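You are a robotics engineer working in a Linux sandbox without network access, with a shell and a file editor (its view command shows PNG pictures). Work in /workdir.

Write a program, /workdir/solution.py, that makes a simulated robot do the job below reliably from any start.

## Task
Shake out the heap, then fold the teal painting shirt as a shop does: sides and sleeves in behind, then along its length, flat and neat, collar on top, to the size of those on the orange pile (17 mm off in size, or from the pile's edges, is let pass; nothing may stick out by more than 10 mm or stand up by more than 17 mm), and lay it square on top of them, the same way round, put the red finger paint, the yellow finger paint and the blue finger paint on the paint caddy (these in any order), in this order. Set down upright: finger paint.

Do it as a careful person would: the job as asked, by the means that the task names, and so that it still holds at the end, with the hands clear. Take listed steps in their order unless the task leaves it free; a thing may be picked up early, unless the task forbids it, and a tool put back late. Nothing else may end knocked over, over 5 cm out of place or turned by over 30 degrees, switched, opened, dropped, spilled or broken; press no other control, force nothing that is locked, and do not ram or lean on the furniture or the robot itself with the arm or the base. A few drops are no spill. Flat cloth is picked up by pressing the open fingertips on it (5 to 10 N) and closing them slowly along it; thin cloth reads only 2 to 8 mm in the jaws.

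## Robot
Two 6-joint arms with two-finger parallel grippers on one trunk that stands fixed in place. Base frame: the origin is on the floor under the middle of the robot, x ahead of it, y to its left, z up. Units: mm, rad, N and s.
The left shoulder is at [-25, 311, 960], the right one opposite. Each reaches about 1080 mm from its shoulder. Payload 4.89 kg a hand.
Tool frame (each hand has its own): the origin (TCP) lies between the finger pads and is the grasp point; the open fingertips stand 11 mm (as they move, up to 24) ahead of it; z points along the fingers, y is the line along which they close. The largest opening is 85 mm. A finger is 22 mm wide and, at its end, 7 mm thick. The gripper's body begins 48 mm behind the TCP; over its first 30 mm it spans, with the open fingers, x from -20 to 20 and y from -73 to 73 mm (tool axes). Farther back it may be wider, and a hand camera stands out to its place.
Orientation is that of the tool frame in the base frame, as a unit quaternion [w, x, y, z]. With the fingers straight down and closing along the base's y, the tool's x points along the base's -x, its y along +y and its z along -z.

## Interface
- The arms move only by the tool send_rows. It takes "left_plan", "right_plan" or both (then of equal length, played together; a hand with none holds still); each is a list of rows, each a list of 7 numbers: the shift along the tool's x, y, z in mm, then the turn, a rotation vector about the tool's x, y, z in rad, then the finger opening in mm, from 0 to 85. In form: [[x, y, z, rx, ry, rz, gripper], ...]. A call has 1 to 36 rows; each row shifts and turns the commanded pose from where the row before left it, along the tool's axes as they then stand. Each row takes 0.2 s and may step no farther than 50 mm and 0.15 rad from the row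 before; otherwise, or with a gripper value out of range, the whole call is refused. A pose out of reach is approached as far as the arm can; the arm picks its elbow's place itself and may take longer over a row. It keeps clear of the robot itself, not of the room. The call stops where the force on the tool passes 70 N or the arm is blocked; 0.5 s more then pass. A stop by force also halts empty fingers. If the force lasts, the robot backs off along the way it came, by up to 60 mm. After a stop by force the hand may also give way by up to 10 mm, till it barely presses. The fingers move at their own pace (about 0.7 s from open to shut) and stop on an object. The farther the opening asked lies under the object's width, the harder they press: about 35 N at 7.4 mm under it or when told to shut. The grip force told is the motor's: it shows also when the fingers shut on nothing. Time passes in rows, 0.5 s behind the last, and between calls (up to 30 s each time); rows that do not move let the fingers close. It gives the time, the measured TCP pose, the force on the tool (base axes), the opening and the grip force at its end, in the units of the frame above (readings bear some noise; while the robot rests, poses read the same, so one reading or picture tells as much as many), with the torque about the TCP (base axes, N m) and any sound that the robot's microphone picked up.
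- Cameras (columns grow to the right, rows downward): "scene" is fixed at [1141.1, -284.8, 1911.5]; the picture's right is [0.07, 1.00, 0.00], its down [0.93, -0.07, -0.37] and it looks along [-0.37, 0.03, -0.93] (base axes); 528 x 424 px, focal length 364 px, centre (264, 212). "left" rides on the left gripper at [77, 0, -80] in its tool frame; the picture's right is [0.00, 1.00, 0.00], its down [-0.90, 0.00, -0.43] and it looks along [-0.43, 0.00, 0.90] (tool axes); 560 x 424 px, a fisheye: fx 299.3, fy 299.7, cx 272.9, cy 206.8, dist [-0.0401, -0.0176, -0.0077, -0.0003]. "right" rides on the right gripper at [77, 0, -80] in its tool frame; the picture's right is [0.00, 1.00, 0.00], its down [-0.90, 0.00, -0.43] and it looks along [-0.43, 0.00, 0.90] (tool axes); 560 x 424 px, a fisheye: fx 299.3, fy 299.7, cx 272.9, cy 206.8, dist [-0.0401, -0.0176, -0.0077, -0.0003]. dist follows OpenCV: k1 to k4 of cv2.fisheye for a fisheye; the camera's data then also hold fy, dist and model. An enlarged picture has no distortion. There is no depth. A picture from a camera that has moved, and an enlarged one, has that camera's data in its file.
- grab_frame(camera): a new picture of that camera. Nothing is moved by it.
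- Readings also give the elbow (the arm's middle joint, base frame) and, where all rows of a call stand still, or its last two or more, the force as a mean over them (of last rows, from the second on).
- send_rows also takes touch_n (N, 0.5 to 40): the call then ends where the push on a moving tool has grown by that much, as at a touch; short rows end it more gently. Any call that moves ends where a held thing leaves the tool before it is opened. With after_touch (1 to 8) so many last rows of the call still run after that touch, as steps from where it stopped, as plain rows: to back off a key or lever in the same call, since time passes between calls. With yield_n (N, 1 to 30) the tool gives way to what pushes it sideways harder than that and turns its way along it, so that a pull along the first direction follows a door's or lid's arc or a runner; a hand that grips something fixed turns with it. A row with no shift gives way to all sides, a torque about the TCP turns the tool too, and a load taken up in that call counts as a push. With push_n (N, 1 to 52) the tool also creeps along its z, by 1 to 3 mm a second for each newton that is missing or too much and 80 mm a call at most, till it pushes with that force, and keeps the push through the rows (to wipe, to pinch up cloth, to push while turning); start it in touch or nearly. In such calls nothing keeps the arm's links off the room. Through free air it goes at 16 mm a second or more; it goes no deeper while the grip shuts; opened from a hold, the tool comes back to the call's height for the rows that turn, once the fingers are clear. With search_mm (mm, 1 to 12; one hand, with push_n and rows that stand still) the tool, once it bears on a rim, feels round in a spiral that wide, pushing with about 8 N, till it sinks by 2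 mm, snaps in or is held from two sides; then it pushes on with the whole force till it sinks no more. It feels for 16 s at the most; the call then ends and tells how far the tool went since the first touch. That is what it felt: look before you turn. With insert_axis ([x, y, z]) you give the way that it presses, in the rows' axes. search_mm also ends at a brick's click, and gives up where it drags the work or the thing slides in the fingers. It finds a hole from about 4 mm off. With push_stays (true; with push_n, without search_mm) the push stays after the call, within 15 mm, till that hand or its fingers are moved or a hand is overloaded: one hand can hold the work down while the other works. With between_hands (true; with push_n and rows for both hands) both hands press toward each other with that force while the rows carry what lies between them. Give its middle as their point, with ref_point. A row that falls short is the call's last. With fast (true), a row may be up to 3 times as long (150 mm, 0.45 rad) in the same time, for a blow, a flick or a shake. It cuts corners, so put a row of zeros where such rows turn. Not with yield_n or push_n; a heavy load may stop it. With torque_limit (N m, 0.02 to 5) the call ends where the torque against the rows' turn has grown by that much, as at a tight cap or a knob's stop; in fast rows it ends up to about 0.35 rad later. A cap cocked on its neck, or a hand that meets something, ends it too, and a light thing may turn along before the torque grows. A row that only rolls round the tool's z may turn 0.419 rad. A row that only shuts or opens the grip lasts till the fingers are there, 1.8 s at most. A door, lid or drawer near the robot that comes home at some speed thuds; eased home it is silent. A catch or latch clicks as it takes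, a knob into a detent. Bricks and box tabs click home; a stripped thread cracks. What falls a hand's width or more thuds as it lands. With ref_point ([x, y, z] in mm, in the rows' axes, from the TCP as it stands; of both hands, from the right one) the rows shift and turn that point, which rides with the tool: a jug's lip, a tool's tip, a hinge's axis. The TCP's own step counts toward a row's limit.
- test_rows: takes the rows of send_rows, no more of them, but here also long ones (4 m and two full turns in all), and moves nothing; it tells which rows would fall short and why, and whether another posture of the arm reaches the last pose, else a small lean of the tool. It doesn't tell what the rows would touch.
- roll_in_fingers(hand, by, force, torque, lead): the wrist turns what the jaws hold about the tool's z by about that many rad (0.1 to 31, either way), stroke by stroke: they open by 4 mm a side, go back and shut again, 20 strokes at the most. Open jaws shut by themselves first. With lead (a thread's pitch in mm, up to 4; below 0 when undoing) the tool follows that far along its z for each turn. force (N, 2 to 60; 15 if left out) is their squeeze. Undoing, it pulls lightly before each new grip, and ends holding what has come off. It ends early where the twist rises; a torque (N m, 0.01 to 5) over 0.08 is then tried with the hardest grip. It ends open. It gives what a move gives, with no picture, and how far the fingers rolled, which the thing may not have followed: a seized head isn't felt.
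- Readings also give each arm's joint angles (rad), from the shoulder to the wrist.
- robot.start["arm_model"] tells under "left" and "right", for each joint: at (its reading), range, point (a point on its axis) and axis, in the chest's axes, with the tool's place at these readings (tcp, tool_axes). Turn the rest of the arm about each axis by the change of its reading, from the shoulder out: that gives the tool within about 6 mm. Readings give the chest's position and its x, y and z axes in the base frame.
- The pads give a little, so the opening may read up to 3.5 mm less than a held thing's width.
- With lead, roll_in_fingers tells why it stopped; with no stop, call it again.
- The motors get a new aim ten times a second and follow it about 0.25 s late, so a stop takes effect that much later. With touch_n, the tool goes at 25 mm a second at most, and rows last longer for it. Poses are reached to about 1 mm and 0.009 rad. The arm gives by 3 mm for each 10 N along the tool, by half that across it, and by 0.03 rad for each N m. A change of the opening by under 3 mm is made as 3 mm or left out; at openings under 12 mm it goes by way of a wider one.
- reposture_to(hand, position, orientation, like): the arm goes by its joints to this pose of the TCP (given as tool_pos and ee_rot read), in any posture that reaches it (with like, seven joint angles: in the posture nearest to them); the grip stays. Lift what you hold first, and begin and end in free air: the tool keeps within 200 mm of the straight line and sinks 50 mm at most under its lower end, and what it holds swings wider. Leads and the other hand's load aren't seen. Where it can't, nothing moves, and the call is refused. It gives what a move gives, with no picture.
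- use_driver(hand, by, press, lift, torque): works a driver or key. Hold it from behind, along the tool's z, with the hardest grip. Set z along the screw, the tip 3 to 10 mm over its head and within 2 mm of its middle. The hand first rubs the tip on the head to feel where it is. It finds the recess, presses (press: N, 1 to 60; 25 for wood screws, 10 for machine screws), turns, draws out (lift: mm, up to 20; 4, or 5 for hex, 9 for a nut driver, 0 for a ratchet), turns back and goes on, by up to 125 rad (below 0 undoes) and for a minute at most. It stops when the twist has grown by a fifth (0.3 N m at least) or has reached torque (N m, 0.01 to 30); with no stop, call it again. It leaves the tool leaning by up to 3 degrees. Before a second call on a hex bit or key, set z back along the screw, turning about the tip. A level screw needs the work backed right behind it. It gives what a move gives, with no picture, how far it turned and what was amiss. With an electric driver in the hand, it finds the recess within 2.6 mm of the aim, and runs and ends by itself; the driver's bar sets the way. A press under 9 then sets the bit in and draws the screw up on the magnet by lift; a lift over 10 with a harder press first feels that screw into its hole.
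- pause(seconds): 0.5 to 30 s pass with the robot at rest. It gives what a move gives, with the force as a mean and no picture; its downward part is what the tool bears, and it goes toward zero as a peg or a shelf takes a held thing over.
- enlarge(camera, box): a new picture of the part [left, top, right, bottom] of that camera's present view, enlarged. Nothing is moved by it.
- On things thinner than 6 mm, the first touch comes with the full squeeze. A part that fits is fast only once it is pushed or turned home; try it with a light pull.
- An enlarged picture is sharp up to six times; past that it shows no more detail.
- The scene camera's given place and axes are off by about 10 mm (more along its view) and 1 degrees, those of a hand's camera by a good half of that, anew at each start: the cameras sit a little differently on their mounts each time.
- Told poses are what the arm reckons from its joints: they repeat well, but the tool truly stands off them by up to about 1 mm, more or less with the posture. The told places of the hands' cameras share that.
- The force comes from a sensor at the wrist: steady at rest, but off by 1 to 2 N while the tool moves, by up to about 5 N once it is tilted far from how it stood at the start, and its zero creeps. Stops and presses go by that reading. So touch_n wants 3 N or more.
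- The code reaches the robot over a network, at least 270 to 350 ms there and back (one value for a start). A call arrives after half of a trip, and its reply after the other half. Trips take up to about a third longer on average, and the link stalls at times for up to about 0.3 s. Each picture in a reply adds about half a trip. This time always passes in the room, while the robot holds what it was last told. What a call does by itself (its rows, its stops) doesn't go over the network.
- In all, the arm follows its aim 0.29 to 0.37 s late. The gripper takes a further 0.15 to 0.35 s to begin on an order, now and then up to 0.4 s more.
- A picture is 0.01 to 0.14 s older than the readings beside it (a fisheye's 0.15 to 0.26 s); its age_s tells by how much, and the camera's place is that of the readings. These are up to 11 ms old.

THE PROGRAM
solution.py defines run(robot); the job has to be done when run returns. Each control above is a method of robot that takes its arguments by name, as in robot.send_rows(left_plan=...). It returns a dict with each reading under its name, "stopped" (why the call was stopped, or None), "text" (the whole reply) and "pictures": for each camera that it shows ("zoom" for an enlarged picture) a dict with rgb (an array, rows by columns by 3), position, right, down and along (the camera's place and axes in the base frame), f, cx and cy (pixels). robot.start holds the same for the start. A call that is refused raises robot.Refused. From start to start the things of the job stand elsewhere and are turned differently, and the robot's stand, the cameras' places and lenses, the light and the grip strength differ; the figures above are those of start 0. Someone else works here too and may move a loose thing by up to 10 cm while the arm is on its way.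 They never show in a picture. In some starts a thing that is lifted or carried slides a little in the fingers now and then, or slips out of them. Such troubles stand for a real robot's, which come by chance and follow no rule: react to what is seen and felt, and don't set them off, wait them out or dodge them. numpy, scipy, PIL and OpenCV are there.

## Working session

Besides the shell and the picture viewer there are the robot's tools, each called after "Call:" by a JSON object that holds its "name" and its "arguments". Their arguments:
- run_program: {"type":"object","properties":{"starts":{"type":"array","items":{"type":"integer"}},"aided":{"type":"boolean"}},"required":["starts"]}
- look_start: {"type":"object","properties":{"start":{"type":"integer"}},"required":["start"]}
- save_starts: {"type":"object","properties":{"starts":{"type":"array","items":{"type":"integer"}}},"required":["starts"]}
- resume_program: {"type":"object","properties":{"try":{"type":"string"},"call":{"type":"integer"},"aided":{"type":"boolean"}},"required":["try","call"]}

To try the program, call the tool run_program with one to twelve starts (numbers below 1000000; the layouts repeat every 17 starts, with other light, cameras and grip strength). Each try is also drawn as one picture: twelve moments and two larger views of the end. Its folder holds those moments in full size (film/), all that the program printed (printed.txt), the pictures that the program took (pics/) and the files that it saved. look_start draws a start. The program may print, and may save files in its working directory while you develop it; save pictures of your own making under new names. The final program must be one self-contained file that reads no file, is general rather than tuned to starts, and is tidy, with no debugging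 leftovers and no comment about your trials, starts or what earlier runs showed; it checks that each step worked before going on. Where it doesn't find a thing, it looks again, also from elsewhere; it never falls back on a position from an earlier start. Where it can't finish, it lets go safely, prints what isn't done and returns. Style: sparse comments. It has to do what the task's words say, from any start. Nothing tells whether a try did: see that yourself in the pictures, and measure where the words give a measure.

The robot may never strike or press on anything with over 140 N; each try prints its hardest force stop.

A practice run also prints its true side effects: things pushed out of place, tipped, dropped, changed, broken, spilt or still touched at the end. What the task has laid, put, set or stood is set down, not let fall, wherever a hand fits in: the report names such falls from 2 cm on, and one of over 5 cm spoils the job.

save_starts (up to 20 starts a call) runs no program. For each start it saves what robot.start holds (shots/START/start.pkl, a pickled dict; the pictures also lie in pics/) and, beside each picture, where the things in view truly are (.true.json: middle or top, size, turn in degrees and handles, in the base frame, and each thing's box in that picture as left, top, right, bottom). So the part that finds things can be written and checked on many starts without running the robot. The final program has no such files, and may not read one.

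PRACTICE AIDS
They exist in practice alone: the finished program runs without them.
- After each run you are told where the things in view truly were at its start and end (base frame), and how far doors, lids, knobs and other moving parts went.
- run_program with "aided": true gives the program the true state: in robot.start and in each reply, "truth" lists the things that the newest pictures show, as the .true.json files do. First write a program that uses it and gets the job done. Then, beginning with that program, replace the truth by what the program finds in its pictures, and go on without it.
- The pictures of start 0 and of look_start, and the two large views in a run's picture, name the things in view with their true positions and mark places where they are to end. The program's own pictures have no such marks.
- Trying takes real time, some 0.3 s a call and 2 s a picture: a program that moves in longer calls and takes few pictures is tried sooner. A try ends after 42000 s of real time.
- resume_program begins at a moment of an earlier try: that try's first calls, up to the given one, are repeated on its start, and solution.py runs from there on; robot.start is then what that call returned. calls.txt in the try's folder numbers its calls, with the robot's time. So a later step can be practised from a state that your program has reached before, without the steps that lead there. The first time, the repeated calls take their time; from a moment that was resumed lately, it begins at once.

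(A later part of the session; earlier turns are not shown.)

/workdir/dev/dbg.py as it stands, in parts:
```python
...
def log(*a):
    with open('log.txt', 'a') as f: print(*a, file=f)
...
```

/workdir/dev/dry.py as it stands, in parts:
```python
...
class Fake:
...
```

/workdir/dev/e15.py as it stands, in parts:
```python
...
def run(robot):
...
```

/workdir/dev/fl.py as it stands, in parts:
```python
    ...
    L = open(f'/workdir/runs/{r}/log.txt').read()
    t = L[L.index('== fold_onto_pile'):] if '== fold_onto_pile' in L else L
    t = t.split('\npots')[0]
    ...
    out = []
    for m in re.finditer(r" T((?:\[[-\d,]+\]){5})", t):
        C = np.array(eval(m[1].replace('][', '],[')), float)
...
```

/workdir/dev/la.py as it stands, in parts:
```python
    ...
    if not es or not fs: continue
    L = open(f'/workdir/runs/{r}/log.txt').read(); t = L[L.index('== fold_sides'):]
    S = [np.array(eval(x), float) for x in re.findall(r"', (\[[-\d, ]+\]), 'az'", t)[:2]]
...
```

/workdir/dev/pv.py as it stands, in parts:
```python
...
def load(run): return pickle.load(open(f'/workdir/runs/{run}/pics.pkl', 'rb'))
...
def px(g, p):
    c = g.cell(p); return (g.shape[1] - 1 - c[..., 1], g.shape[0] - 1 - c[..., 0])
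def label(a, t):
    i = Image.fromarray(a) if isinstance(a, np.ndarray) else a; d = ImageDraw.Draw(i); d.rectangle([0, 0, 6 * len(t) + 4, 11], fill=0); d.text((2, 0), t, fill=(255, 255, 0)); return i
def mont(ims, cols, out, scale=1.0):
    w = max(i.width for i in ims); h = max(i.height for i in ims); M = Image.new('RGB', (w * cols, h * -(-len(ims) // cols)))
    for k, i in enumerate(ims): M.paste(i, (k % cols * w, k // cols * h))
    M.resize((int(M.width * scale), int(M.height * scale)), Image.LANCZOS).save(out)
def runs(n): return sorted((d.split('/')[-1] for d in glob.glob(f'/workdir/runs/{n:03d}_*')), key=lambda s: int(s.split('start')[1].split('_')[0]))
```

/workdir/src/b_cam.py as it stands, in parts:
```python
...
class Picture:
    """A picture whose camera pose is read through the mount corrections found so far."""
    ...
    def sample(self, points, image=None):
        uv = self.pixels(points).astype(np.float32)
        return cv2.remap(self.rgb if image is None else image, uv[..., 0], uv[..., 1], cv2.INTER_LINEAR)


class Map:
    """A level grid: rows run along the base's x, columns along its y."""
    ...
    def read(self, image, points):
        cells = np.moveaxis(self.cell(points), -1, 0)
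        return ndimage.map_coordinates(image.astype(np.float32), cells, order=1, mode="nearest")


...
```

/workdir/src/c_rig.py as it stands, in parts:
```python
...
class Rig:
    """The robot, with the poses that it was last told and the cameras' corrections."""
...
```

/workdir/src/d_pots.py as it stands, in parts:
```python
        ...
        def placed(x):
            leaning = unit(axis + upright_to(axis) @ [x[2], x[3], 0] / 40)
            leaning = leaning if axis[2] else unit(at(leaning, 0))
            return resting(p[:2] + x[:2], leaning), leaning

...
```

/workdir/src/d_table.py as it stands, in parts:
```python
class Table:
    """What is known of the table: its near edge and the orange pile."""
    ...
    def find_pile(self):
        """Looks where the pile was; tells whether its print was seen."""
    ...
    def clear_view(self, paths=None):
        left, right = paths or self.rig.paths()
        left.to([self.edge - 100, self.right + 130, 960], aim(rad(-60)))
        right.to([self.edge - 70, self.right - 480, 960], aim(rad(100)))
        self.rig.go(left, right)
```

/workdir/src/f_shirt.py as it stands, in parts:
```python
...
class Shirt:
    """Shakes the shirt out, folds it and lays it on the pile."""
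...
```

```bash
cd /workdir; cat > /tmp/t.py <<'E'
exec(open('/workdir/dev/pv.py').read())
for r in ['026_start154','026_start160','026_start166']:
    E = load(r); e = [e for e in E if e['tag'] == 'end' and e['zoom']][-1]
    for t in e['truth']:
        if 'shirt' in t['name'] or 'pile' in t['name']: print(t)
E
python3 /tmp/t.py; ls runs/026_start154; cat runs/026_start154/printed.txt | head -20; cat runs/026_start154/calls.txt | tail -25
```

```text
{'name': 'teal painting shirt', 'centre': [920.0, 199.0, 799.0], 'corners': [[1016.0, 287.0, 794.0], [820.0, 277.0, 795.0], [830.0, 115.0, 793.0], [1018.0, 97.0, 795.0]], 'top_z': 826.0, 'own_corners': [[999.0, 264.0, 805.0], [1004.0, 171.0, 791.0], [961.0, 204.0, 797.0], [974.0, 177.0, 804.0]], 'lies_open': 0.27, 'neck': [1020.0, 199.0, 783.0]}
{'name': 'folded painting shirt', 'centre': [925.0, 199.0, 771.0], 'size': [189.0, 229.0, 21.0], 'yaw': -89.0, 'tilt': 0, 'foot_top_z': [761.0, 782.0]}
{'name': 'folded painting shirt', 'centre': [936.0, 191.0, 750.0], 'size': [189.0, 229.0, 21.0], 'yaw': -92.0, 'tilt': 0, 'foot_top_z': [738.0, 762.0]}
{'name': 'teal painting shirt', 'centre': [895.0, 202.0, 799.0], 'corners': [[968.0, 313.0, 797.0], [785.0, 261.0, 792.0], [819.0, 104.0, 798.0], [1017.0, 135.0, 783.0]], 'top_z': 824.0, 'own_corners': [[928.0, 310.0, 798.0], [973.0, 194.0, 789.0], [936.0, 246.0, 793.0], [955.0, 190.0, 801.0]], 'lies_open': 0.27, 'neck': [1003.0, 217.0, 783.0]}
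{'name': 'folded painting shirt', 'centre': [901.0, 203.0, 771.0], 'size': [189.0, 229.0, 21.0], 'yaw': -76.0, 'tilt': 0, 'foot_top_z': [761.0, 782.0]}
{'name': 'folded painting shirt', 'centre': [914.0, 205.0, 750.0], 'size': [189.0, 229.0, 21.0], 'yaw': -79.0, 'tilt': 0, 'foot_top_z': [738.0, 762.0]}
{'name': 'teal painting shirt', 'centre': [883.0, 236.0, 795.0], 'corners': [[954.0, 359.0, 798.0], [777.0, 314.0, 804.0], [788.0, 149.0, 790.0], [987.0, 137.0, 784.0]], 'top_z': 819.0, 'own_corners': [[955.0, 341.0, 790.0], [975.0, 206.0, 790.0], [950.0, 246.0, 794.0], [936.0, 215.0, 797.0]], 'lies_open': 0.29, 'neck': [982.0, 258.0, 783.0]}
{'name': 'folded painting shirt', 'centre': [882.0, 232.0, 771.0], 'size': [189.0, 229.0, 21.0], 'yaw': -85.0, 'tilt': 0, 'foot_top_z': [761.0, 782.0]}
{'name': 'folded painting shirt', 'centre': [896.0, 228.0, 750.0], 'size': [189.0, 229.0, 21.0], 'yaw': -88.0, 'tilt': 0, 'foot_top_z': [738.0, 762.0]}
calls.txt
film
film.png
log.txt
pics
pics.pkl
printed.txt
solution.py
53 132.3 s send_rows
54 138.5 s send_rows
55 140.8 s send_rows
56 141.2 s grab_frame
57 150.1 s send_rows
58 157.1 s send_rows
59 157.5 s enlarge
60 158.1 s enlarge
61 162.2 s send_rows
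62 164.7 s send_rows
63 166.1 s send_rows
64 169.9 s send_rows
65 175.9 s send_rows
66 183.4 s send_rows
67 183.7 s grab_frame
68 192.7 s send_rows
69 193.1 s enlarge
70 196.3 s send_rows
71 196.7 s grab_frame
72 198.9 s send_rows
73 199.3 s grab_frame
74 202.0 s send_rows
75 202.4 s grab_frame
76 205.8 s send_rows
77 206.1 s grab_frame
```

```bash
cd /workdir; cat dev/hm.py; python3 dev/hm.py 26 packet3d; cat dev/rs.py dev/dryr.py; cat dev/dry.py dev/hook.py
```

```text
"""hm.py run[,run] tag [starts]: height maps by plane sweep."""
exec(open('/workdir/dev/pv.py').read())
def heights(ps, place, zs):
    cost = []
    for z in zs:
        pts = place.copy(); pts[..., 2] = z; G = []; V = []
        for p in ps:
            rgb = p.sample(pts).astype(np.float32); g = np.log(rgb.sum(-1) + 20); g = cv2.GaussianBlur(g, (0, 0), .6) - cv2.GaussianBlur(g, (0, 0), 2.5)
            G.append(g / np.sqrt(cv2.GaussianBlur(g * g, (0, 0), 3) + 1e-5))
        cost.append(sum(cv2.GaussianBlur(a * b, (0, 0), 3.5) for i, a in enumerate(G) for b in G[:i]) / (len(G) * (len(G) - 1) / 2))
    cost = ndimage.gaussian_filter1d(np.array(cost), 0.8, axis=0); return ndimage.median_filter(zs[cost.argmax(0)], 7), cost.max(0)
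ims = []; tag = sys.argv[2]; sel = sys.argv[3].split(',') if len(sys.argv) > 3 else None
for r in [r for n in sys.argv[1].split(',') for r in runs(int(n))]:
    if sel and r.split('start')[1] not in sel: continue
    E = load(r); es = [e for e in E if e['tag'] == tag and e['cam'] != 'scene']
    if len(es) < 2: continue
    T = [teal(e) for e in es if teal(e)][-1]
    if tag == 'packet3d':
        P = [t for x in E for t in (x['truth'] or []) if 'folded' in t['name'] and t['centre'][2] > 765][-1]; c = at(P['centre'], 0); Rz = rz(rad([v for k, v in P.items() if 'turn' in k or 'yaw' in k][0] + 90)); g = Map([0, 0], [140, 130], 0); lo = 780
    else: c = at(T['centre'], 0); Rz = rz(np.pi / 2); g = Map([0, 0], [240, 130], 0); lo = 740
    place = g.points @ Rz.T + c; ps = [pic(e) for e in es]; Z, q = heights(ps, place, np.arange(738, lo + 62, 1.0))
    place[..., 2] = Z; rgb = ps[0].sample(place); ok = (q > 0.3) & (Z > lo + 1)
    m = ndimage.binary_fill_holes(blobs(opened(is_teal(rgb), 2))[0]); O = outline(opened(m, 3), g)
    col = cv2.applyColorMap(np.clip((Z - lo) * 255 / 50, 0, 255).astype(np.uint8), cv2.COLORMAP_TURBO)[..., ::-1] * (q > 0.2)[..., None]
    zz = Z[m & ok]; print(r, tag, 'top', T['top_z'], 'pct 10/50/90/99', np.percentile(zz, [10, 50, 90, 99]), f"x {O[:,0].min():.0f}..{O[:,0].max():.0f} y {O[:,1].min():.0f}..{O[:,1].max():.0f}")
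    im = label(np.concatenate([rgb[::-1, ::-1], col[::-1, ::-1].astype(np.uint8)], 1), f"{r} {T['top_z']}"); d = ImageDraw.Draw(im)
    if tag == 'packet3d': d.rectangle([*px(g, np.array([114.5, 94.5])), *px(g, np.array([-114.5, -94.5]))], outline='yellow')
    for i in range(40, g.shape[0] - 20, 35):
        for j in range(45, g.shape[1] - 30, 28):
            if m[::-1, ::-1][i, j]: d.text((g.shape[1] + j - 5, i - 5), f"{Z[::-1, ::-1][i, j] - lo:.0f}", fill='black')
    ims.append(im)
mont(ims, min(len(ims), 3), '/workdir/pics/st.png', 1.5 if len(ims) < 3 else 1.1)
026_start153 packet3d top 820.0 pct 10/50/90/99 [807. 816. 820. 821.] x -112..120 y -90..107
026_start154 packet3d top 826.0 pct 10/50/90/99 [805. 814. 820. 825.] x -117..99 y -103..103
026_start155 packet3d top 820.0 pct 10/50/90/99 [802. 807. 816. 819.] x -116..97 y -111..105
026_start158 packet3d top 819.0 pct 10/50/90/99 [799. 808. 815. 818.] x -105..111 y -105..126
026_start159 packet3d top 817.0 pct 10/50/90/99 [801. 808. 814. 818.] x -107..139 y -93..117
026_start160 packet3d top 824.0 pct 10/50/90/99 [798. 814. 822. 824.] x -111..110 y -97..98
026_start161 packet3d top 820.0 pct 10/50/90/99 [804. 810. 817. 819.] x -104..101 y -97..109
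026_start162 packet3d top 817.0 pct 10/50/90/99 [805. 812. 817. 821.] x -105..93 y -106..114
026_start164 packet3d top 836.0 pct 10/50/90/99 [802. 815. 825. 833.] x -106..98 y -101..104
026_start166 packet3d top 819.0 pct 10/50/90/99 [803. 809. 816. 819.] x -105..107 y -103..117
026_start169 packet3d top 830.0 pct 10/50/90/99 [801. 807. 820. 829.] x -115..89 y -110..108
"""rs.py run: prints a restore() for resuming that run."""
exec(open('/workdir/dev/pv.py').read()); import re
r = sys.argv[1]; E = load(r); m = re.search(r'edge ([\d.]+) right \S+ pile (\[.*?\])', open(f'/workdir/runs/{r}/log.txt').read())
print(f'''def restore(robot):
    rig = Rig(robot); rig.mounts.update({{k: np.array(v) for k, v in { {k: v.round(5).tolist() for k, v in E[-1]["mounts"].items()} }.items()}})
    s = Shirt(rig); s.edge = s.hands.edge = {m[1]}; s.find_pile({m[2]}); return s
''')
"""dryr.py layout: dry run of a resumed experiment."""
import sys; L = int(sys.argv[1]); sys.argv = ['', '99']
exec(open('/workdir/dev/dry.py').read().split("for s in (range")[0])
open('log.txt', 'w').close(); g = {}; exec(src, g); F = Fake(L); g['F'] = F; g['LAYOUT'] = L; exec(open('/workdir/dev/hook.py').read(), g)
_r = g['restore']
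def restore(robot):
    s = _r(robot); s.clear_view(); s.lefty = s.right - 30; open('log.txt', 'w').close(); return s
g['restore'] = restore; g['run'](F)
print('t', round(F.t), ''.join('\n' + l[:170].rstrip() for l in open('log.txt') if any(w in l for w in ('SPARE', 'SHORT', 'TROUBLE', 'spots'))))
"""Dry run of solution.py against a fake robot that follows the rows, with made-up shirt masks."""
import sys, pickle, json, os, numpy as np
from scipy.spatial.transform import Rotation as Ro
src = open('/workdir/solution.py').read()
class Fake:
    class Refused(Exception): pass
    def __init__(f, s):
        f.start = pickle.load(open(f'/workdir/shots/{s}/start.pkl', 'rb')); f.st = dict(f.start); f.t = 0; f.st.pop('pictures')
        f.things = json.load(open(f'/workdir/shots/{s}/pics/000_scene.true.json'))['things']; f.st['stopped'] = None
    def send_rows(f, fast=False, touch_n=None, **k):
        for h in ('left', 'right'):
            if h + '_plan' not in k: continue
            w, x, y, z = f.st[h + '_ee_rot']; R = Ro.from_quat([x, y, z, w]); p = np.array(f.st[h + '_tool_pos']); rows = k[h + '_plan']; assert len(rows) <= 36
            for i, r in enumerate(rows):
                if np.linalg.norm(r[:3]) > 50 * (3 if fast else 1) or np.linalg.norm(r[3:6]) > .15 * (3 if fast else 1): print('TOO LONG', h, i, np.round(r, 2), 't', f.t)
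                p = p + R.apply(r[:3]); R = R * Ro.from_rotvec(r[3:6])
            x, y, z, w = R.as_quat(); f.st[h + '_ee_rot'] = [w, x, y, z]; f.st[h + '_tool_pos'] = list(p); f.st[h + '_opening'] = 41 if rows[-1][6] == 37 else max(5.4, rows[-1][6]); f.st[h + '_force'] = [0, 0, 9 * (p[2] < 770)]
        f.t += .2 * len(rows) + 1.2; f.st['time'] = round(f.t, 1); return dict(f.st)
    def grab_frame(f, camera): return dict(f.st, pictures={camera: f.start['pictures'][camera]})
    def enlarge(f, camera, box): return dict(f.st, pictures={'zoom': f.start['pictures'][camera]})
    def pause(f, seconds): return dict(f.st)
os.makedirs('/tmp/dry', exist_ok=True); os.chdir('/tmp/dry')
for s in (range(17) if sys.argv[1] == 'all' else map(int, sys.argv[1].split(','))):
    open('log.txt', 'w').close(); g = {}; exec(src, g); F = Fake(s); g['F'] = F; g['LAYOUT'] = s; exec(open('/workdir/dev/hook.py').read(), g); g['run'](F)
    print('#', s, 't', round(F.t), ''.join('\n' + l[:170].rstrip() for l in open('log.txt') if len(sys.argv) > 2 or any(w in l for w in ('SPARE', 'SHORT', 'TROUBLE', 'GRASP', 'ahead'))))
calibrate = lambda *a: None
dump = lambda: None
_fe = find_edge
find_edge = lambda p, y: 591 if _fe(p, y) < 615 else 641
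_fp = footprint
footprint = lambda pics, grid: _fp(pics[:1], grid)
_az = rad([-135, -90, -45, 15][LAYOUT % 4])
hanging_ends = lambda *a: np.array([HOOK + [8, 0, -480] + 65 * heading(_az), HOOK + [8, 0, -500] - 40 * heading(_az)])
def _fake(sh):
    s = sh.table
    grid = Map([s.edge + 190, s.right - 170], [260, 350], 744); x, y = grid.points[..., 0] - s.edge, grid.points[..., 1]
    if TAG[0] == 'turn_over': yc = max(s.right - 185, -375); m = (x > 35) & (x < 330) & (abs(y - yc) < 165)
    elif TAG[0] == 'fold_sides': yc = max(s.right - 180, -330 + 0.9 * (s.edge - 590)); m = (x > 35 + 0.6 * abs(abs(y - yc) - 55)) & (x < 335) & (abs(y - yc) < 162)
    else: top = LEFTY[0] + 46; m = (x > 12) & (x < 186) & (y < top) & (y > top - 435)
    return m, grid
Shirt.look = _fake
_rel = Hands.release; LEFTY = [0]
def _r(s, paths, *a): LEFTY[0] = paths[0].p[1] + 20 * paths[0].R[1, 2]; _rel(s, paths, *a)
Hands.release = _r
_P = dict(zip(PAINT_HUES, [(np.array(t['centre']), UP if t['tilt'] < 45 else heading(np.pi)) for t in F.things if t['name'] == 'finger paint']))
_C = [(at(t['centre'], 776), rad(t['yaw'])) for t in F.things if 'caddy' in t['name']][0]
find_pot = lambda p, c, *a: _P[c]
find_caddy = lambda *a: _C
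_sd = Paints.set_down
def _set(s, c, g):
    _sd(s, c, g); _P[c] = at(s.rig.told['right'][0], 780), UP; log('GRASP', c, np.degrees(g[:2]).round())
Paints.set_down = _set

_rg = Hands.rigid
def _rigid(h, az):
    st, pose = _rg(h, az); log('GRASP tilts', [round(np.degrees(np.arccos(-R[2, 2] * .9999))) for p, R in h.rig.told.values()]); return st, pose
Hands.rigid = _rigid
```

View /workdir/pics/st.png

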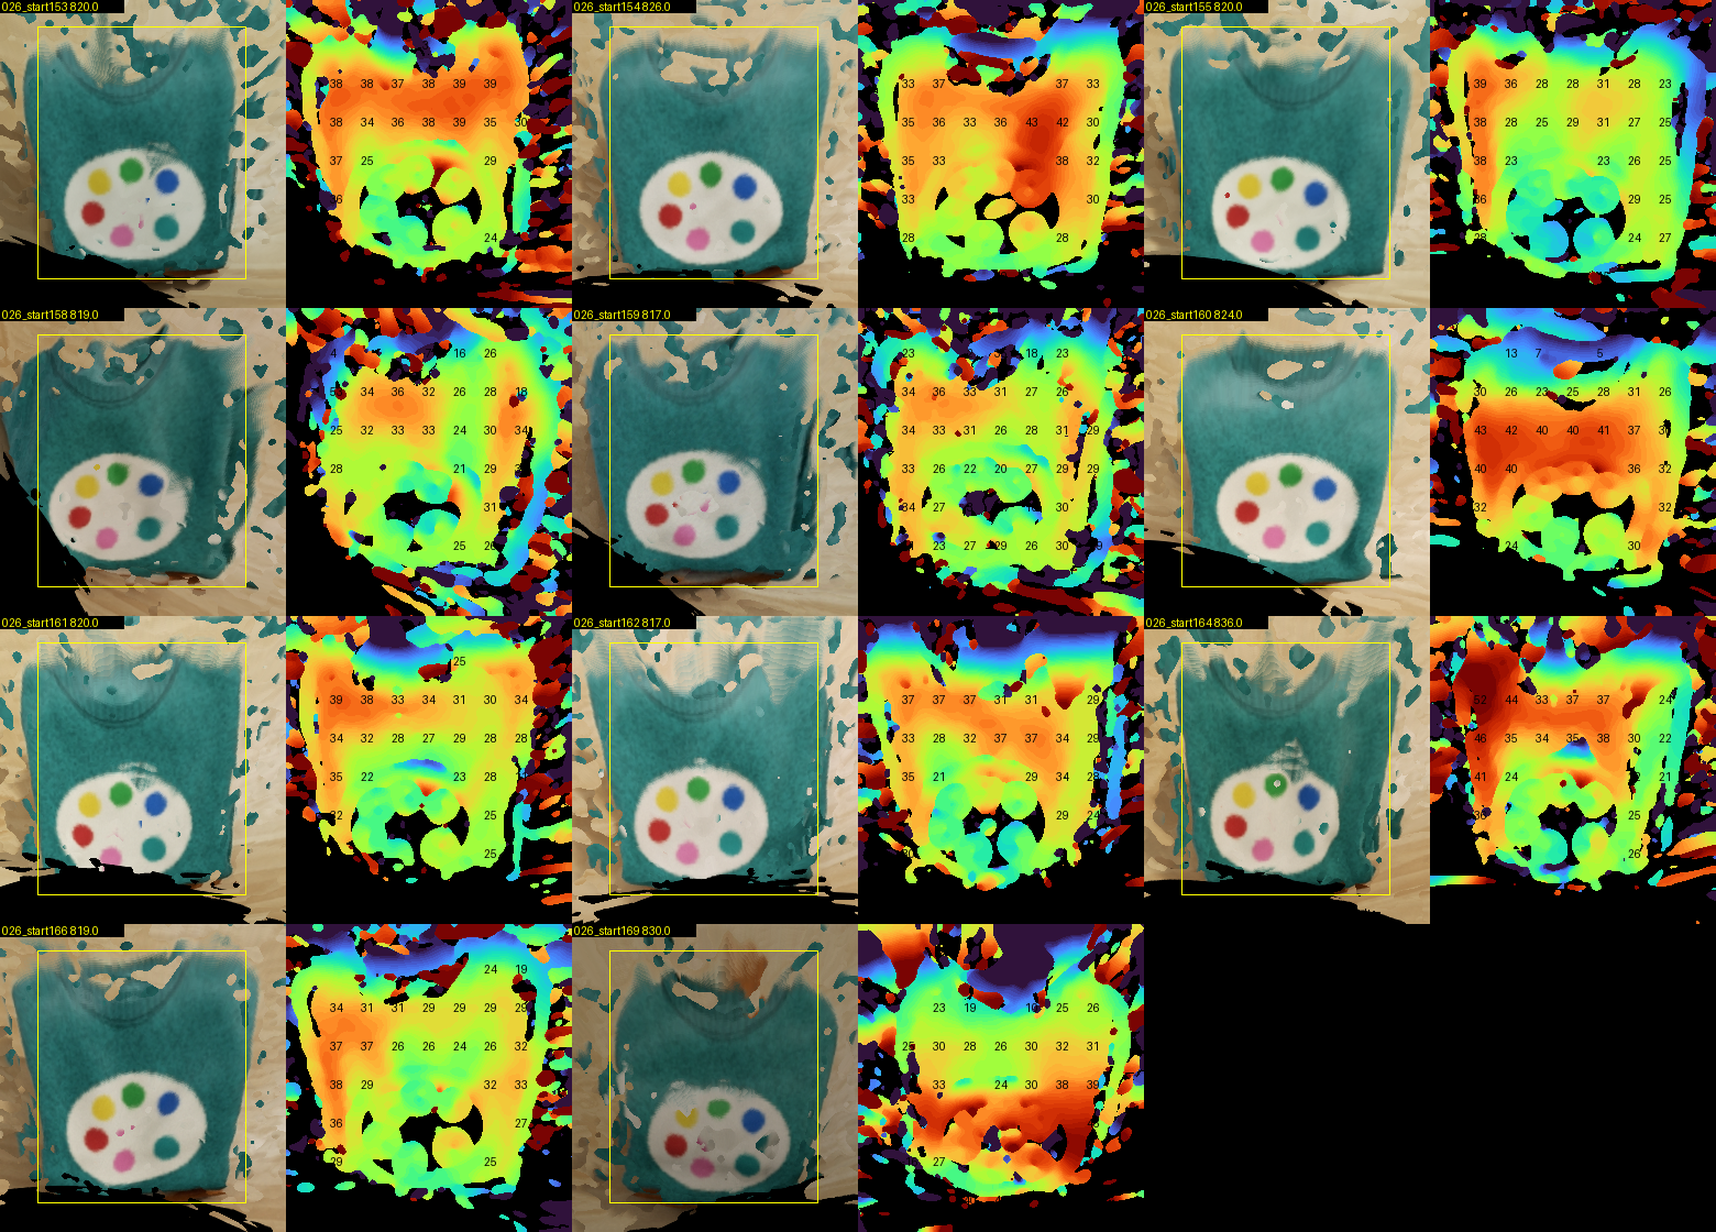

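```bash
cd /workdir; cat > dev/zl.py <<'E'
exec(open('/workdir/dev/pv.py').read())
import re
for n in sys.argv[1].split(','):
  for r in runs(int(n)):
    L = open(f'/workdir/runs/{r}/log.txt').read()
    if '== fold_onto_pile' not in L: continue
    edge = float(re.search(r'edge ([\d.]+)', L)[1])
    t = L[L.index('== fold_sides'):L.index('== fold_onto_pile')]
    Ts = [(np.array(eval(m[1].replace('][', '],[')), float)) for m in re.finditer(r" T((?:\[[-\d,]+\]){5})", t)]
    H = [C for C in Ts if C[4, 2] > 900][-1]; F = Ts[-1]
    l = [eval(x) for x in re.findall(r"\|l(\[[-\d,]+\])", t)]; l = [p for p in l if p[2] > 1100][-1]; rr = [eval(x) for x in re.findall(r"\|r(\[[-\d,]+\])", t)]; rr = [p for p in rr if p[2] > 1100][-1]
    z = l[2] - 20
    print(r[9:], 'span', l[1] - rr[1], 'below h0 h1 t2 t3 n', (z - H[:, 2]).astype(int), 'dx', (H[:, 0] - l[0]).astype(int), 'h0 beyond R', rr[1] - H[0, 1], '| laid x', (F[:, 0] - edge).astype(int), 'n+t3', F[4, 0] + F[3, 0] - 2 * edge)
E
python3 dev/zl.py 26,20,18; sed -n '/== fold_sides/,/== fold_onto/p' runs/020_start104/log.txt | cut -c1-230; cat old/src_ctx5/f_shirt.py | sed -n '/def fold_sides/,/def fold_onto/p'
```

```text
153 span 321 below h0 h1 t2 t3 n [ 49 250 303 139  77] dx [-31  28  19 -24 -12] h0 beyond R 40.0 | laid x [ 46 101  47 130  93] n+t3 223.0
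154 span 321 below h0 h1 t2 t3 n [ 48 244 307 136  80] dx [-22  13  31 -26  -4] h0 beyond R 65.0 | laid x [ 42 140  59 144  95] n+t3 239.0
155 span 351 below h0 h1 t2 t3 n [ 53 228 309 130  87] dx [-30  31  26 -19  -2] h0 beyond R 40.0 | laid x [ 55 171  64 148 106] n+t3 254.0
156 span 341 below h0 h1 t2 t3 n [ 49 252 315 132 110] dx [-36  13  49 -39 -21] h0 beyond R 38.0 | laid x [ 51 121  34 117 120] n+t3 237.0
158 span 327 below h0 h1 t2 t3 n [ 54 250 310 131  76] dx [-32   3  23 -19  13] h0 beyond R 58.0 | laid x [ 76 141  65 156 100] n+t3 256.0
159 span 326 below h0 h1 t2 t3 n [ 46 255 302 142  67] dx [-33  24  22 -25   2] h0 beyond R 32.0 | laid x [ 32 140  55 140  82] n+t3 222.0
160 span 315 below h0 h1 t2 t3 n [ 48 250 312 131  80] dx [-38  42  19 -31   0] h0 beyond R 37.0 | laid x [ 31 134  39 130  98] n+t3 228.0
161 span 326 below h0 h1 t2 t3 n [ 47 258 305 150  60] dx [-34  34  13 -22  -1] h0 beyond R 21.0 | laid x [ 37 139  64 163  78] n+t3 241.0
162 span 319 below h0 h1 t2 t3 n [ 47 247 305 137  71] dx [-33  -5  14 -38   2] h0 beyond R 35.0 | laid x [ 51 153  73 143  89] n+t3 232.0
164 span 310 below h0 h1 t2 t3 n [ 52 243 299 135  70] dx [-39  18  34 -29   1] h0 beyond R 41.0 | laid x [ 60 158  69 145  86] n+t3 231.0
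166 span 311 below h0 h1 t2 t3 n [ 48 247 302 138  71] dx [-39  39  25 -24  12] h0 beyond R 42.0 | laid x [ 26 126  40 135  89] n+t3 224.0
169 span 354 below h0 h1 t2 t3 n [ 60 255 310 138  79] dx [-24  23  20 -30  -4] h0 beyond R 42.0 | laid x [ 72 120  38 128  97] n+t3 225.0
102 span 353 below h0 h1 t2 t3 n [ 52 217 292 141  75] dx [-36  40  31 -29   4] h0 beyond R 15.0 | laid x [ 97 178  37 128  76] n+t3 204.0
103 span 378 below h0 h1 t2 t3 n [  5 243 311 131  82] dx [-23  48  10 -15   3] h0 beyond R -37.0 | laid x [ 48 135  18 123  90] n+t3 213.0
104 span 355 below h0 h1 t2 t3 n [ 35 234 314 131  88] dx [-46  28  19 -16  -1] h0 beyond R 5.0 | laid x [ 58 152  62 149 113] n+t3 262.0
107 span 380 below h0 h1 t2 t3 n [ 66 238 306 147  78] dx [-18  19  39 -38  11] h0 beyond R -14.0 | laid x [ 82 101  40 115  88] n+t3 203.0
109 span 361 below h0 h1 t2 t3 n [ 52 235 305 139  77] dx [-42  18  13 -19  -2] h0 beyond R 17.0 | laid x [ 73 149  27 138  77] n+t3 215.0
110 span 376 below h0 h1 t2 t3 n [ 64 231 306 145  74] dx [-24  -4  35 -38   1] h0 beyond R -27.0 | laid x [ 59  44  25 120  84] n+t3 204.0
112 span 374 below h0 h1 t2 t3 n [ 50 230 309 135  76] dx [-45  46  32 -47  -5] h0 beyond R -12.0 | laid x [ 74 152  22 104  77] n+t3 181.0
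113 span 343 below h0 h1 t2 t3 n [ 31 230 297 140  66] dx [-36  40  31 -29  -2] h0 beyond R 1.0 | laid x [ 70 154  23 119  77] n+t3 196.0
116 span 366 below h0 h1 t2 t3 n [ 39 241 312 133  77] dx [-36  57  18 -43 -10] h0 beyond R -10.0 | laid x [ 37  96  25 121  77] n+t3 198.0
85 span 376 below h0 h1 t2 t3 n [ -1 230 296 141  53] dx [-42  27  27 -29   4] h0 beyond R -14.0 | laid x [ 32 214 118 132  69] n+t3 201.0
86 span 378 below h0 h1 t2 t3 n [ 38 245 317 134  89] dx [-32  42  31 -23   1] h0 beyond R 0.0 | laid x [ 46 155  69 139  97] n+t3 236.0
87 span 376 below h0 h1 t2 t3 n [ 42 245 317 135  85] dx [-31  35  13 -23  -4] h0 beyond R 9.0 | laid x [ 47 153  85 120  95] n+t3 215.0
88 span 353 below h0 h1 t2 t3 n [ 34 239 310 126  76] dx [-26  49  23 -33   6] h0 beyond R -1.0 | laid x [ 37 205 117 111  82] n+t3 193.0
89 span 356 below h0 h1 t2 t3 n [ 25 243 314 135  85] dx [-47  42  27 -23 -18] h0 beyond R 9.0 | laid x [ 25 191  75 140  89] n+t3 229.0
90 span 382 below h0 h1 t2 t3 n [ 48 248 312 144  79] dx [-24  31  44 -22   3] h0 beyond R -6.0 | laid x [ 55 176  88 138  88] n+t3 226.0
91 span 379 below h0 h1 t2 t3 n [ 44 232 302 132  62] dx [-25  21  32 -31  -1] h0 beyond R -7.0 | laid x [ 49 214 129 143  73] n+t3 216.0
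92 span 357 below h0 h1 t2 t3 n [ 44 244 316 134  85] dx [-38  19  33 -16   1] h0 beyond R 21.0 | laid x [ 41 182  91 142  94] n+t3 236.0
93 span 355 below h0 h1 t2 t3 n [ 33 234 308 131  88] dx [-43  27  24 -31  -8] h0 beyond R 18.0 | laid x [ 59 175  85 136  97] n+t3 233.0
95 span 357 below h0 h1 t2 t3 n [ 44 225 303 135  72] dx [-41  47  16 -28   1] h0 beyond R 2.0 | laid x [ 36 208 115 143  84] n+t3 227.0
96 span 348 below h0 h1 t2 t3 n [ 33 234 297 135  70] dx [-41  21  29 -24 -10] h0 beyond R 24.0 | laid x [ 48 202 130 131  79] n+t3 210.0
99 span 343 below h0 h1 t2 t3 n [ 38 238 311 130  76] dx [-39  28  22 -30   2] h0 beyond R 17.0 | laid x [ 49 193 104 133  90] n+t3 223.0
== fold_sides
  spots ('left', [666, -184, 744], 'az', 1, 'tilt', 0) ('right', [894, -189, 744], 'az', 1, 'tilt', 5)
48 send r3 t=113.1 |l[665,-185,802]F[0,0,1]o29.9|r[888,-189,803]F[0,0,0]o30.4
49 send r21 t=115.5 |l[666,-185,766]F[-1,0,5]o29.9|r[888,-189,767]F[-2,-1,7]o30.7
50 send r18 t=116.8 |l[666,-185,765]F[-1,1,9]o30.4|r[889,-188,767]F[-2,-1,9]o30.7
51 send r119 t=122.8 |l[667,-185,766]F[-1,0,12]o4.3|r[889,-188,767]F[1,0,10]o4.3 T[925,-248,751][931,38,758][725,99,748][728,-307,741][641,-106,742] 0.64 768
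52 send r162 t=128.0 |l[540,67,1131]F[0,0,0]o4.1|r[540,-257,1130]F[1,0,0]o3.5 T[493,-285,1075][579,-288,876][558,-5,788][528,12,975][539,93,1024] 0.16 1119
53 send r107 t=131.1 stopped in row 11 (right hand): the force on the tool changed by as mu|r[540,-288,1130]F[1,2,-1]o3.5 T[494,-293,1076][569,-330,877][559,-29,797][523,-10,980][538,78,1024] 0.14 1119
   SHORT fold_sides [[541, -310, 1130]]
54 grab r9 t=None  T[494,-293,1076][568,-331,877][559,-29,797][524,-10,980][539,78,1023] 0.14 1119
55 send r272 t=139.1 |l[637,66,775]F[1,0,1]o3.5|r[638,-285,774]F[2,0,1]o3.2 T[669,-296,741][752,-340,745][661,-15,748][752,-4,745][737,75,749] 0.46 775
  widths [158. 169.] pulls [32. 10.]
57 send r88 t=141.8 |l[605,66,775]F[2,-1,1]o3.5|r[628,-285,774]F[1,1,1]o3.2 T[661,-295,741][747,-336,744][654,-17,748][743,0,745][705,80,742] 0.48 775
  widths [174. 168.] pulls [ 1. 12.]
59 send r77 t=144.4 |l[603,66,775]F[2,0,1]o3.5|r[616,-285,773]F[1,0,2]o3.2 T[650,-295,741][745,-336,742][652,-17,748][740,-1,745][702,79,742] 0.5 774
  widths [171. 174.] pulls [6. 0.]
61 send r62 t=152.9 |l[490,206,961]F[0,0,0]o13.6|r[521,-402,960]F[0,0,0]o14.5 T[649,-287,742][743,-334,742][653,-17,748][740,1,745][704,80,744] 0.5 771
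== fold_onto_pile
    def fold_sides(self):
        """Lifts the shirt by one fold line, so that this side drops behind, and lays it down over the other side."""
        mask, grid = self.look_at_shirt()
        rim, centre = outline(mask, grid), grid.place(middle(mask))
        hem, v = side_of(mask, grid, centre, heading(-np.pi / 2), -110, 110)
        u = np.cross(UP, v)
        side = crossing(mask, grid, hem - 55 * u, v)[1] + 55 * u
        left, right = (rim[np.argmax(rim @ (-u + 0.25 * sign * v))] for sign in (-1, 1))
        across = unit(unit(right - left) + v)
        shoulder = crossing(mask, grid, right + (FOLD_LINE - 55) * across, np.cross(UP, across))[0]
        points = [shoulder + self.bite * u, side - (WIDTH / 2 - FOLD_LINE) * v - 38 * u]
        self.pinch_both(points, [azimuth(u)] * 2, 30, 3.0)
        span, near = 325.0, self.edge + 25
        x, y = self.rim[self.rim[:, 0] < near + 195, :2].T
        top = (y + 0.7 * np.maximum(0, x - near - 148)).min(initial=self.right + 60)
        y, yaws = top - 24 - self.bite - 8, (-90, -90)

        def over(x, height, rows, pitch=0.0):
            return hold([near + x, y - span / 2, TABLE + height], 0, span, rows, pitch, yaws=yaws)

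        start = self.hands.held(np.pi / 2, yaws=yaws)
        keys = [start, hold(start[:3] + [0, 15, 50], start[3] - 0.1, start[4], 2, yaws=yaws),
                hold([near + 110, y - 110, TABLE + 200], 0.6, 300, 7, yaws=yaws), over(-75, 370, 8)]
        self.go(*self.carry(keys, 5))
        self.hands.tauten(52)
        self.hands.check_hold()
        span = self.hands.held(0)[4] - 3
        keys = [over(-75, 370, 0), over(-70, 210, 6), over(188, 210, 10), over(168, 175, 3, 0.15), over(135, 120, 4, 0.5),
                over(105, 70, 3, 0.8), over(80, 40, 2, 0.95), over(38, 22, 3, 0.95)]
        self.go(*(path.wait(2) for path in self.carry(keys)))
        self.narrow_to_size()
        self.release([path.by(-8 * UP) for path in self.hands.paths()], 14, [-20, 0, 20])

    def narrow_to_size(self):
        """Drawing the held edge back rolls the far fold: the strip widens by half the way drawn."""
        for _ in range(3):
            mask, grid = self.look_at_shirt()
            paths = self.hands.paths()
            held = [path.p + 20 * path.R[:, 2] for path in paths]
            far, along = side_of(mask, grid, held[0], heading(-np.pi / 2), 20, 330)
            widths = np.array([meet(far, along, P, heading(0))[0] - P[0] + 7 for P in held])
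            pulls = np.clip(2 * (STRIP - widths), 0, [max(0.0, P[0] - self.edge - 6) for P in held])
            log('  widths', widths.round(), 'pulls', pulls.round())
            if pulls.max() < 8:
                break
            self.go(*(path.by([-pull, 0, 0], rows=4).wait(2) for path, pull in zip(paths, pulls)))

    def fold_onto_pile(self):
```

```bash
cd /workdir
cat > dev/rs.py <<'E'
"""rs.py run: prints a restore() for resuming that run."""
exec(open('/workdir/dev/pv.py').read()); import re
r = sys.argv[1]; E = load(r); m = re.search(r'edge ([\d.]+) right \S+ pile (\[.*?\])', open(f'/workdir/runs/{r}/log.txt').read())
print(f'''def restore(robot):
    rig = Rig(robot); rig.mounts.update({{k: np.array(v) for k, v in { {k: v.round(5).tolist() for k, v in E[-1]["mounts"].items()} }.items()}})
    t = Table(rig); t.edge = {m[1]}; t.pile = np.array({m[2]}, float); t.find_pile(); return Shirt(rig, t)
''')
E
cat > dev/dryr.py <<'E'
"""dryr.py layout: dry run of a resumed experiment."""
import sys; L = int(sys.argv[1]); sys.argv = ['', '99']
exec(open('/workdir/dev/dry.py').read().split("for s in (range")[0])
open('log.txt', 'w').close(); g = {}; exec(src, g); F = Fake(L); g['F'] = F; g['LAYOUT'] = L; exec(open('/workdir/dev/hook.py').read(), g)
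_r = g['restore']
def restore(robot):
    s = _r(robot); s.table.clear_view(); g['LEFTY'][0] = s.table.right - 30; open('log.txt', 'w').close(); return s
g['restore'] = restore; g['run'](F)
print('t', round(F.t), ''.join('\n' + l[:170].rstrip() for l in open('log.txt') if any(w in l for w in ('SPARE', 'SHORT', 'TROUBLE', 'spots'))))
E
python3 dev/rs.py 026_start166 > dev/r166.py; cat dev/r166.py | cut -c1-200; grep -n -B3 -A4 '== fold_sides' runs/026_start166/log.txt | cut -c1-200; sed -n 40,50p runs/026_start166/calls.txt
```

```text
def restore(robot):
    rig = Rig(robot); rig.mounts.update({k: np.array(v) for k, v in {'scene': [11.56718, -11.1919, -14.99643, -0.01778, 0.00166, 2e-05], 'left': [-1.13287, -1.49182, -3.13656, -0.00132, 0.00198, 0.006
    t = Table(rig); t.edge = 643.0; t.pile = np.array([885, 235, 774], float); t.find_pile(); return Shirt(rig, t)

40-44 grab r6 t=None  T[659,-208,1178][652,115,1175][639,152,862][632,-229,846][658,-38,786] 0.13 1192
41-45 send r152 t=110.5 |l[851,148,891]F[0,1,0]o40.5|r[851,-235,892]F[1,0,0]o40.5 T[949,-207,750][949,112,750][768,163,766][760,-266,741][698,-35,742] 0.63 782
42-46 send r3 t=113.9 |l[543,268,958]F[0,0,0]o40.5|r[573,-343,959]F[1,0,0]o40.5
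43:== fold_sides
44-  spots ('left', [722, -126, 744], 'az', -1, 'tilt', 15) ('right', [909, -134, 744], 'az', -1, 'tilt', 5)
45-48 send r4 t=119.0 |l[724,-126,803]F[0,0,1]o30.5|r[903,-133,802]F[0,0,0]o30.5
46-49 send r30 t=121.3 |l[726,-126,768]F[-1,2,12]o30.8|r[903,-133,767]F[-2,-1,9]o30.5
47-50 send r29 t=122.7 |l[726,-126,768]F[-1,2,10]o30.8|r[903,-133,767]F[-2,-1,9]o30.5
40 87.2 s send_rows
41 89.6 s send_rows
42 95.5 s send_rows
43 100.3 s send_rows
44 100.7 s grab_frame
45 110.5 s send_rows
46 113.9 s send_rows
47 114.3 s enlarge
48 119.0 s send_rows
49 121.3 s send_rows
50 122.7 s send_rows
```

```bash
cd /workdir; cat > /tmp/t.py <<'E'
exec(open('/workdir/dev/pv.py').read())
ims=[]
for s in range(17):
    st = pickle.load(open(f'/workdir/shots/{s}/start.pkl','rb')); p = Picture(st['pictures']['scene'], 'scene', {'scene': np.zeros(6)})
    g = Map([880, -100], [340, 1000], 742, 3.5); a = p.sample(g.points)[::-1, ::-1].copy(); im = label(a, str(s)); d = ImageDraw.Draw(im)
    for y in range(-1000, 901, 200):
        x0, y0 = px(g, np.array([560, y])); d.text((x0-10, y0-8), str(y), fill='white')
    ims.append(im)
mont(ims, 3, '/workdir/pics/st.png')
E
python3 /tmp/t.py
```

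```text
(no output)
```

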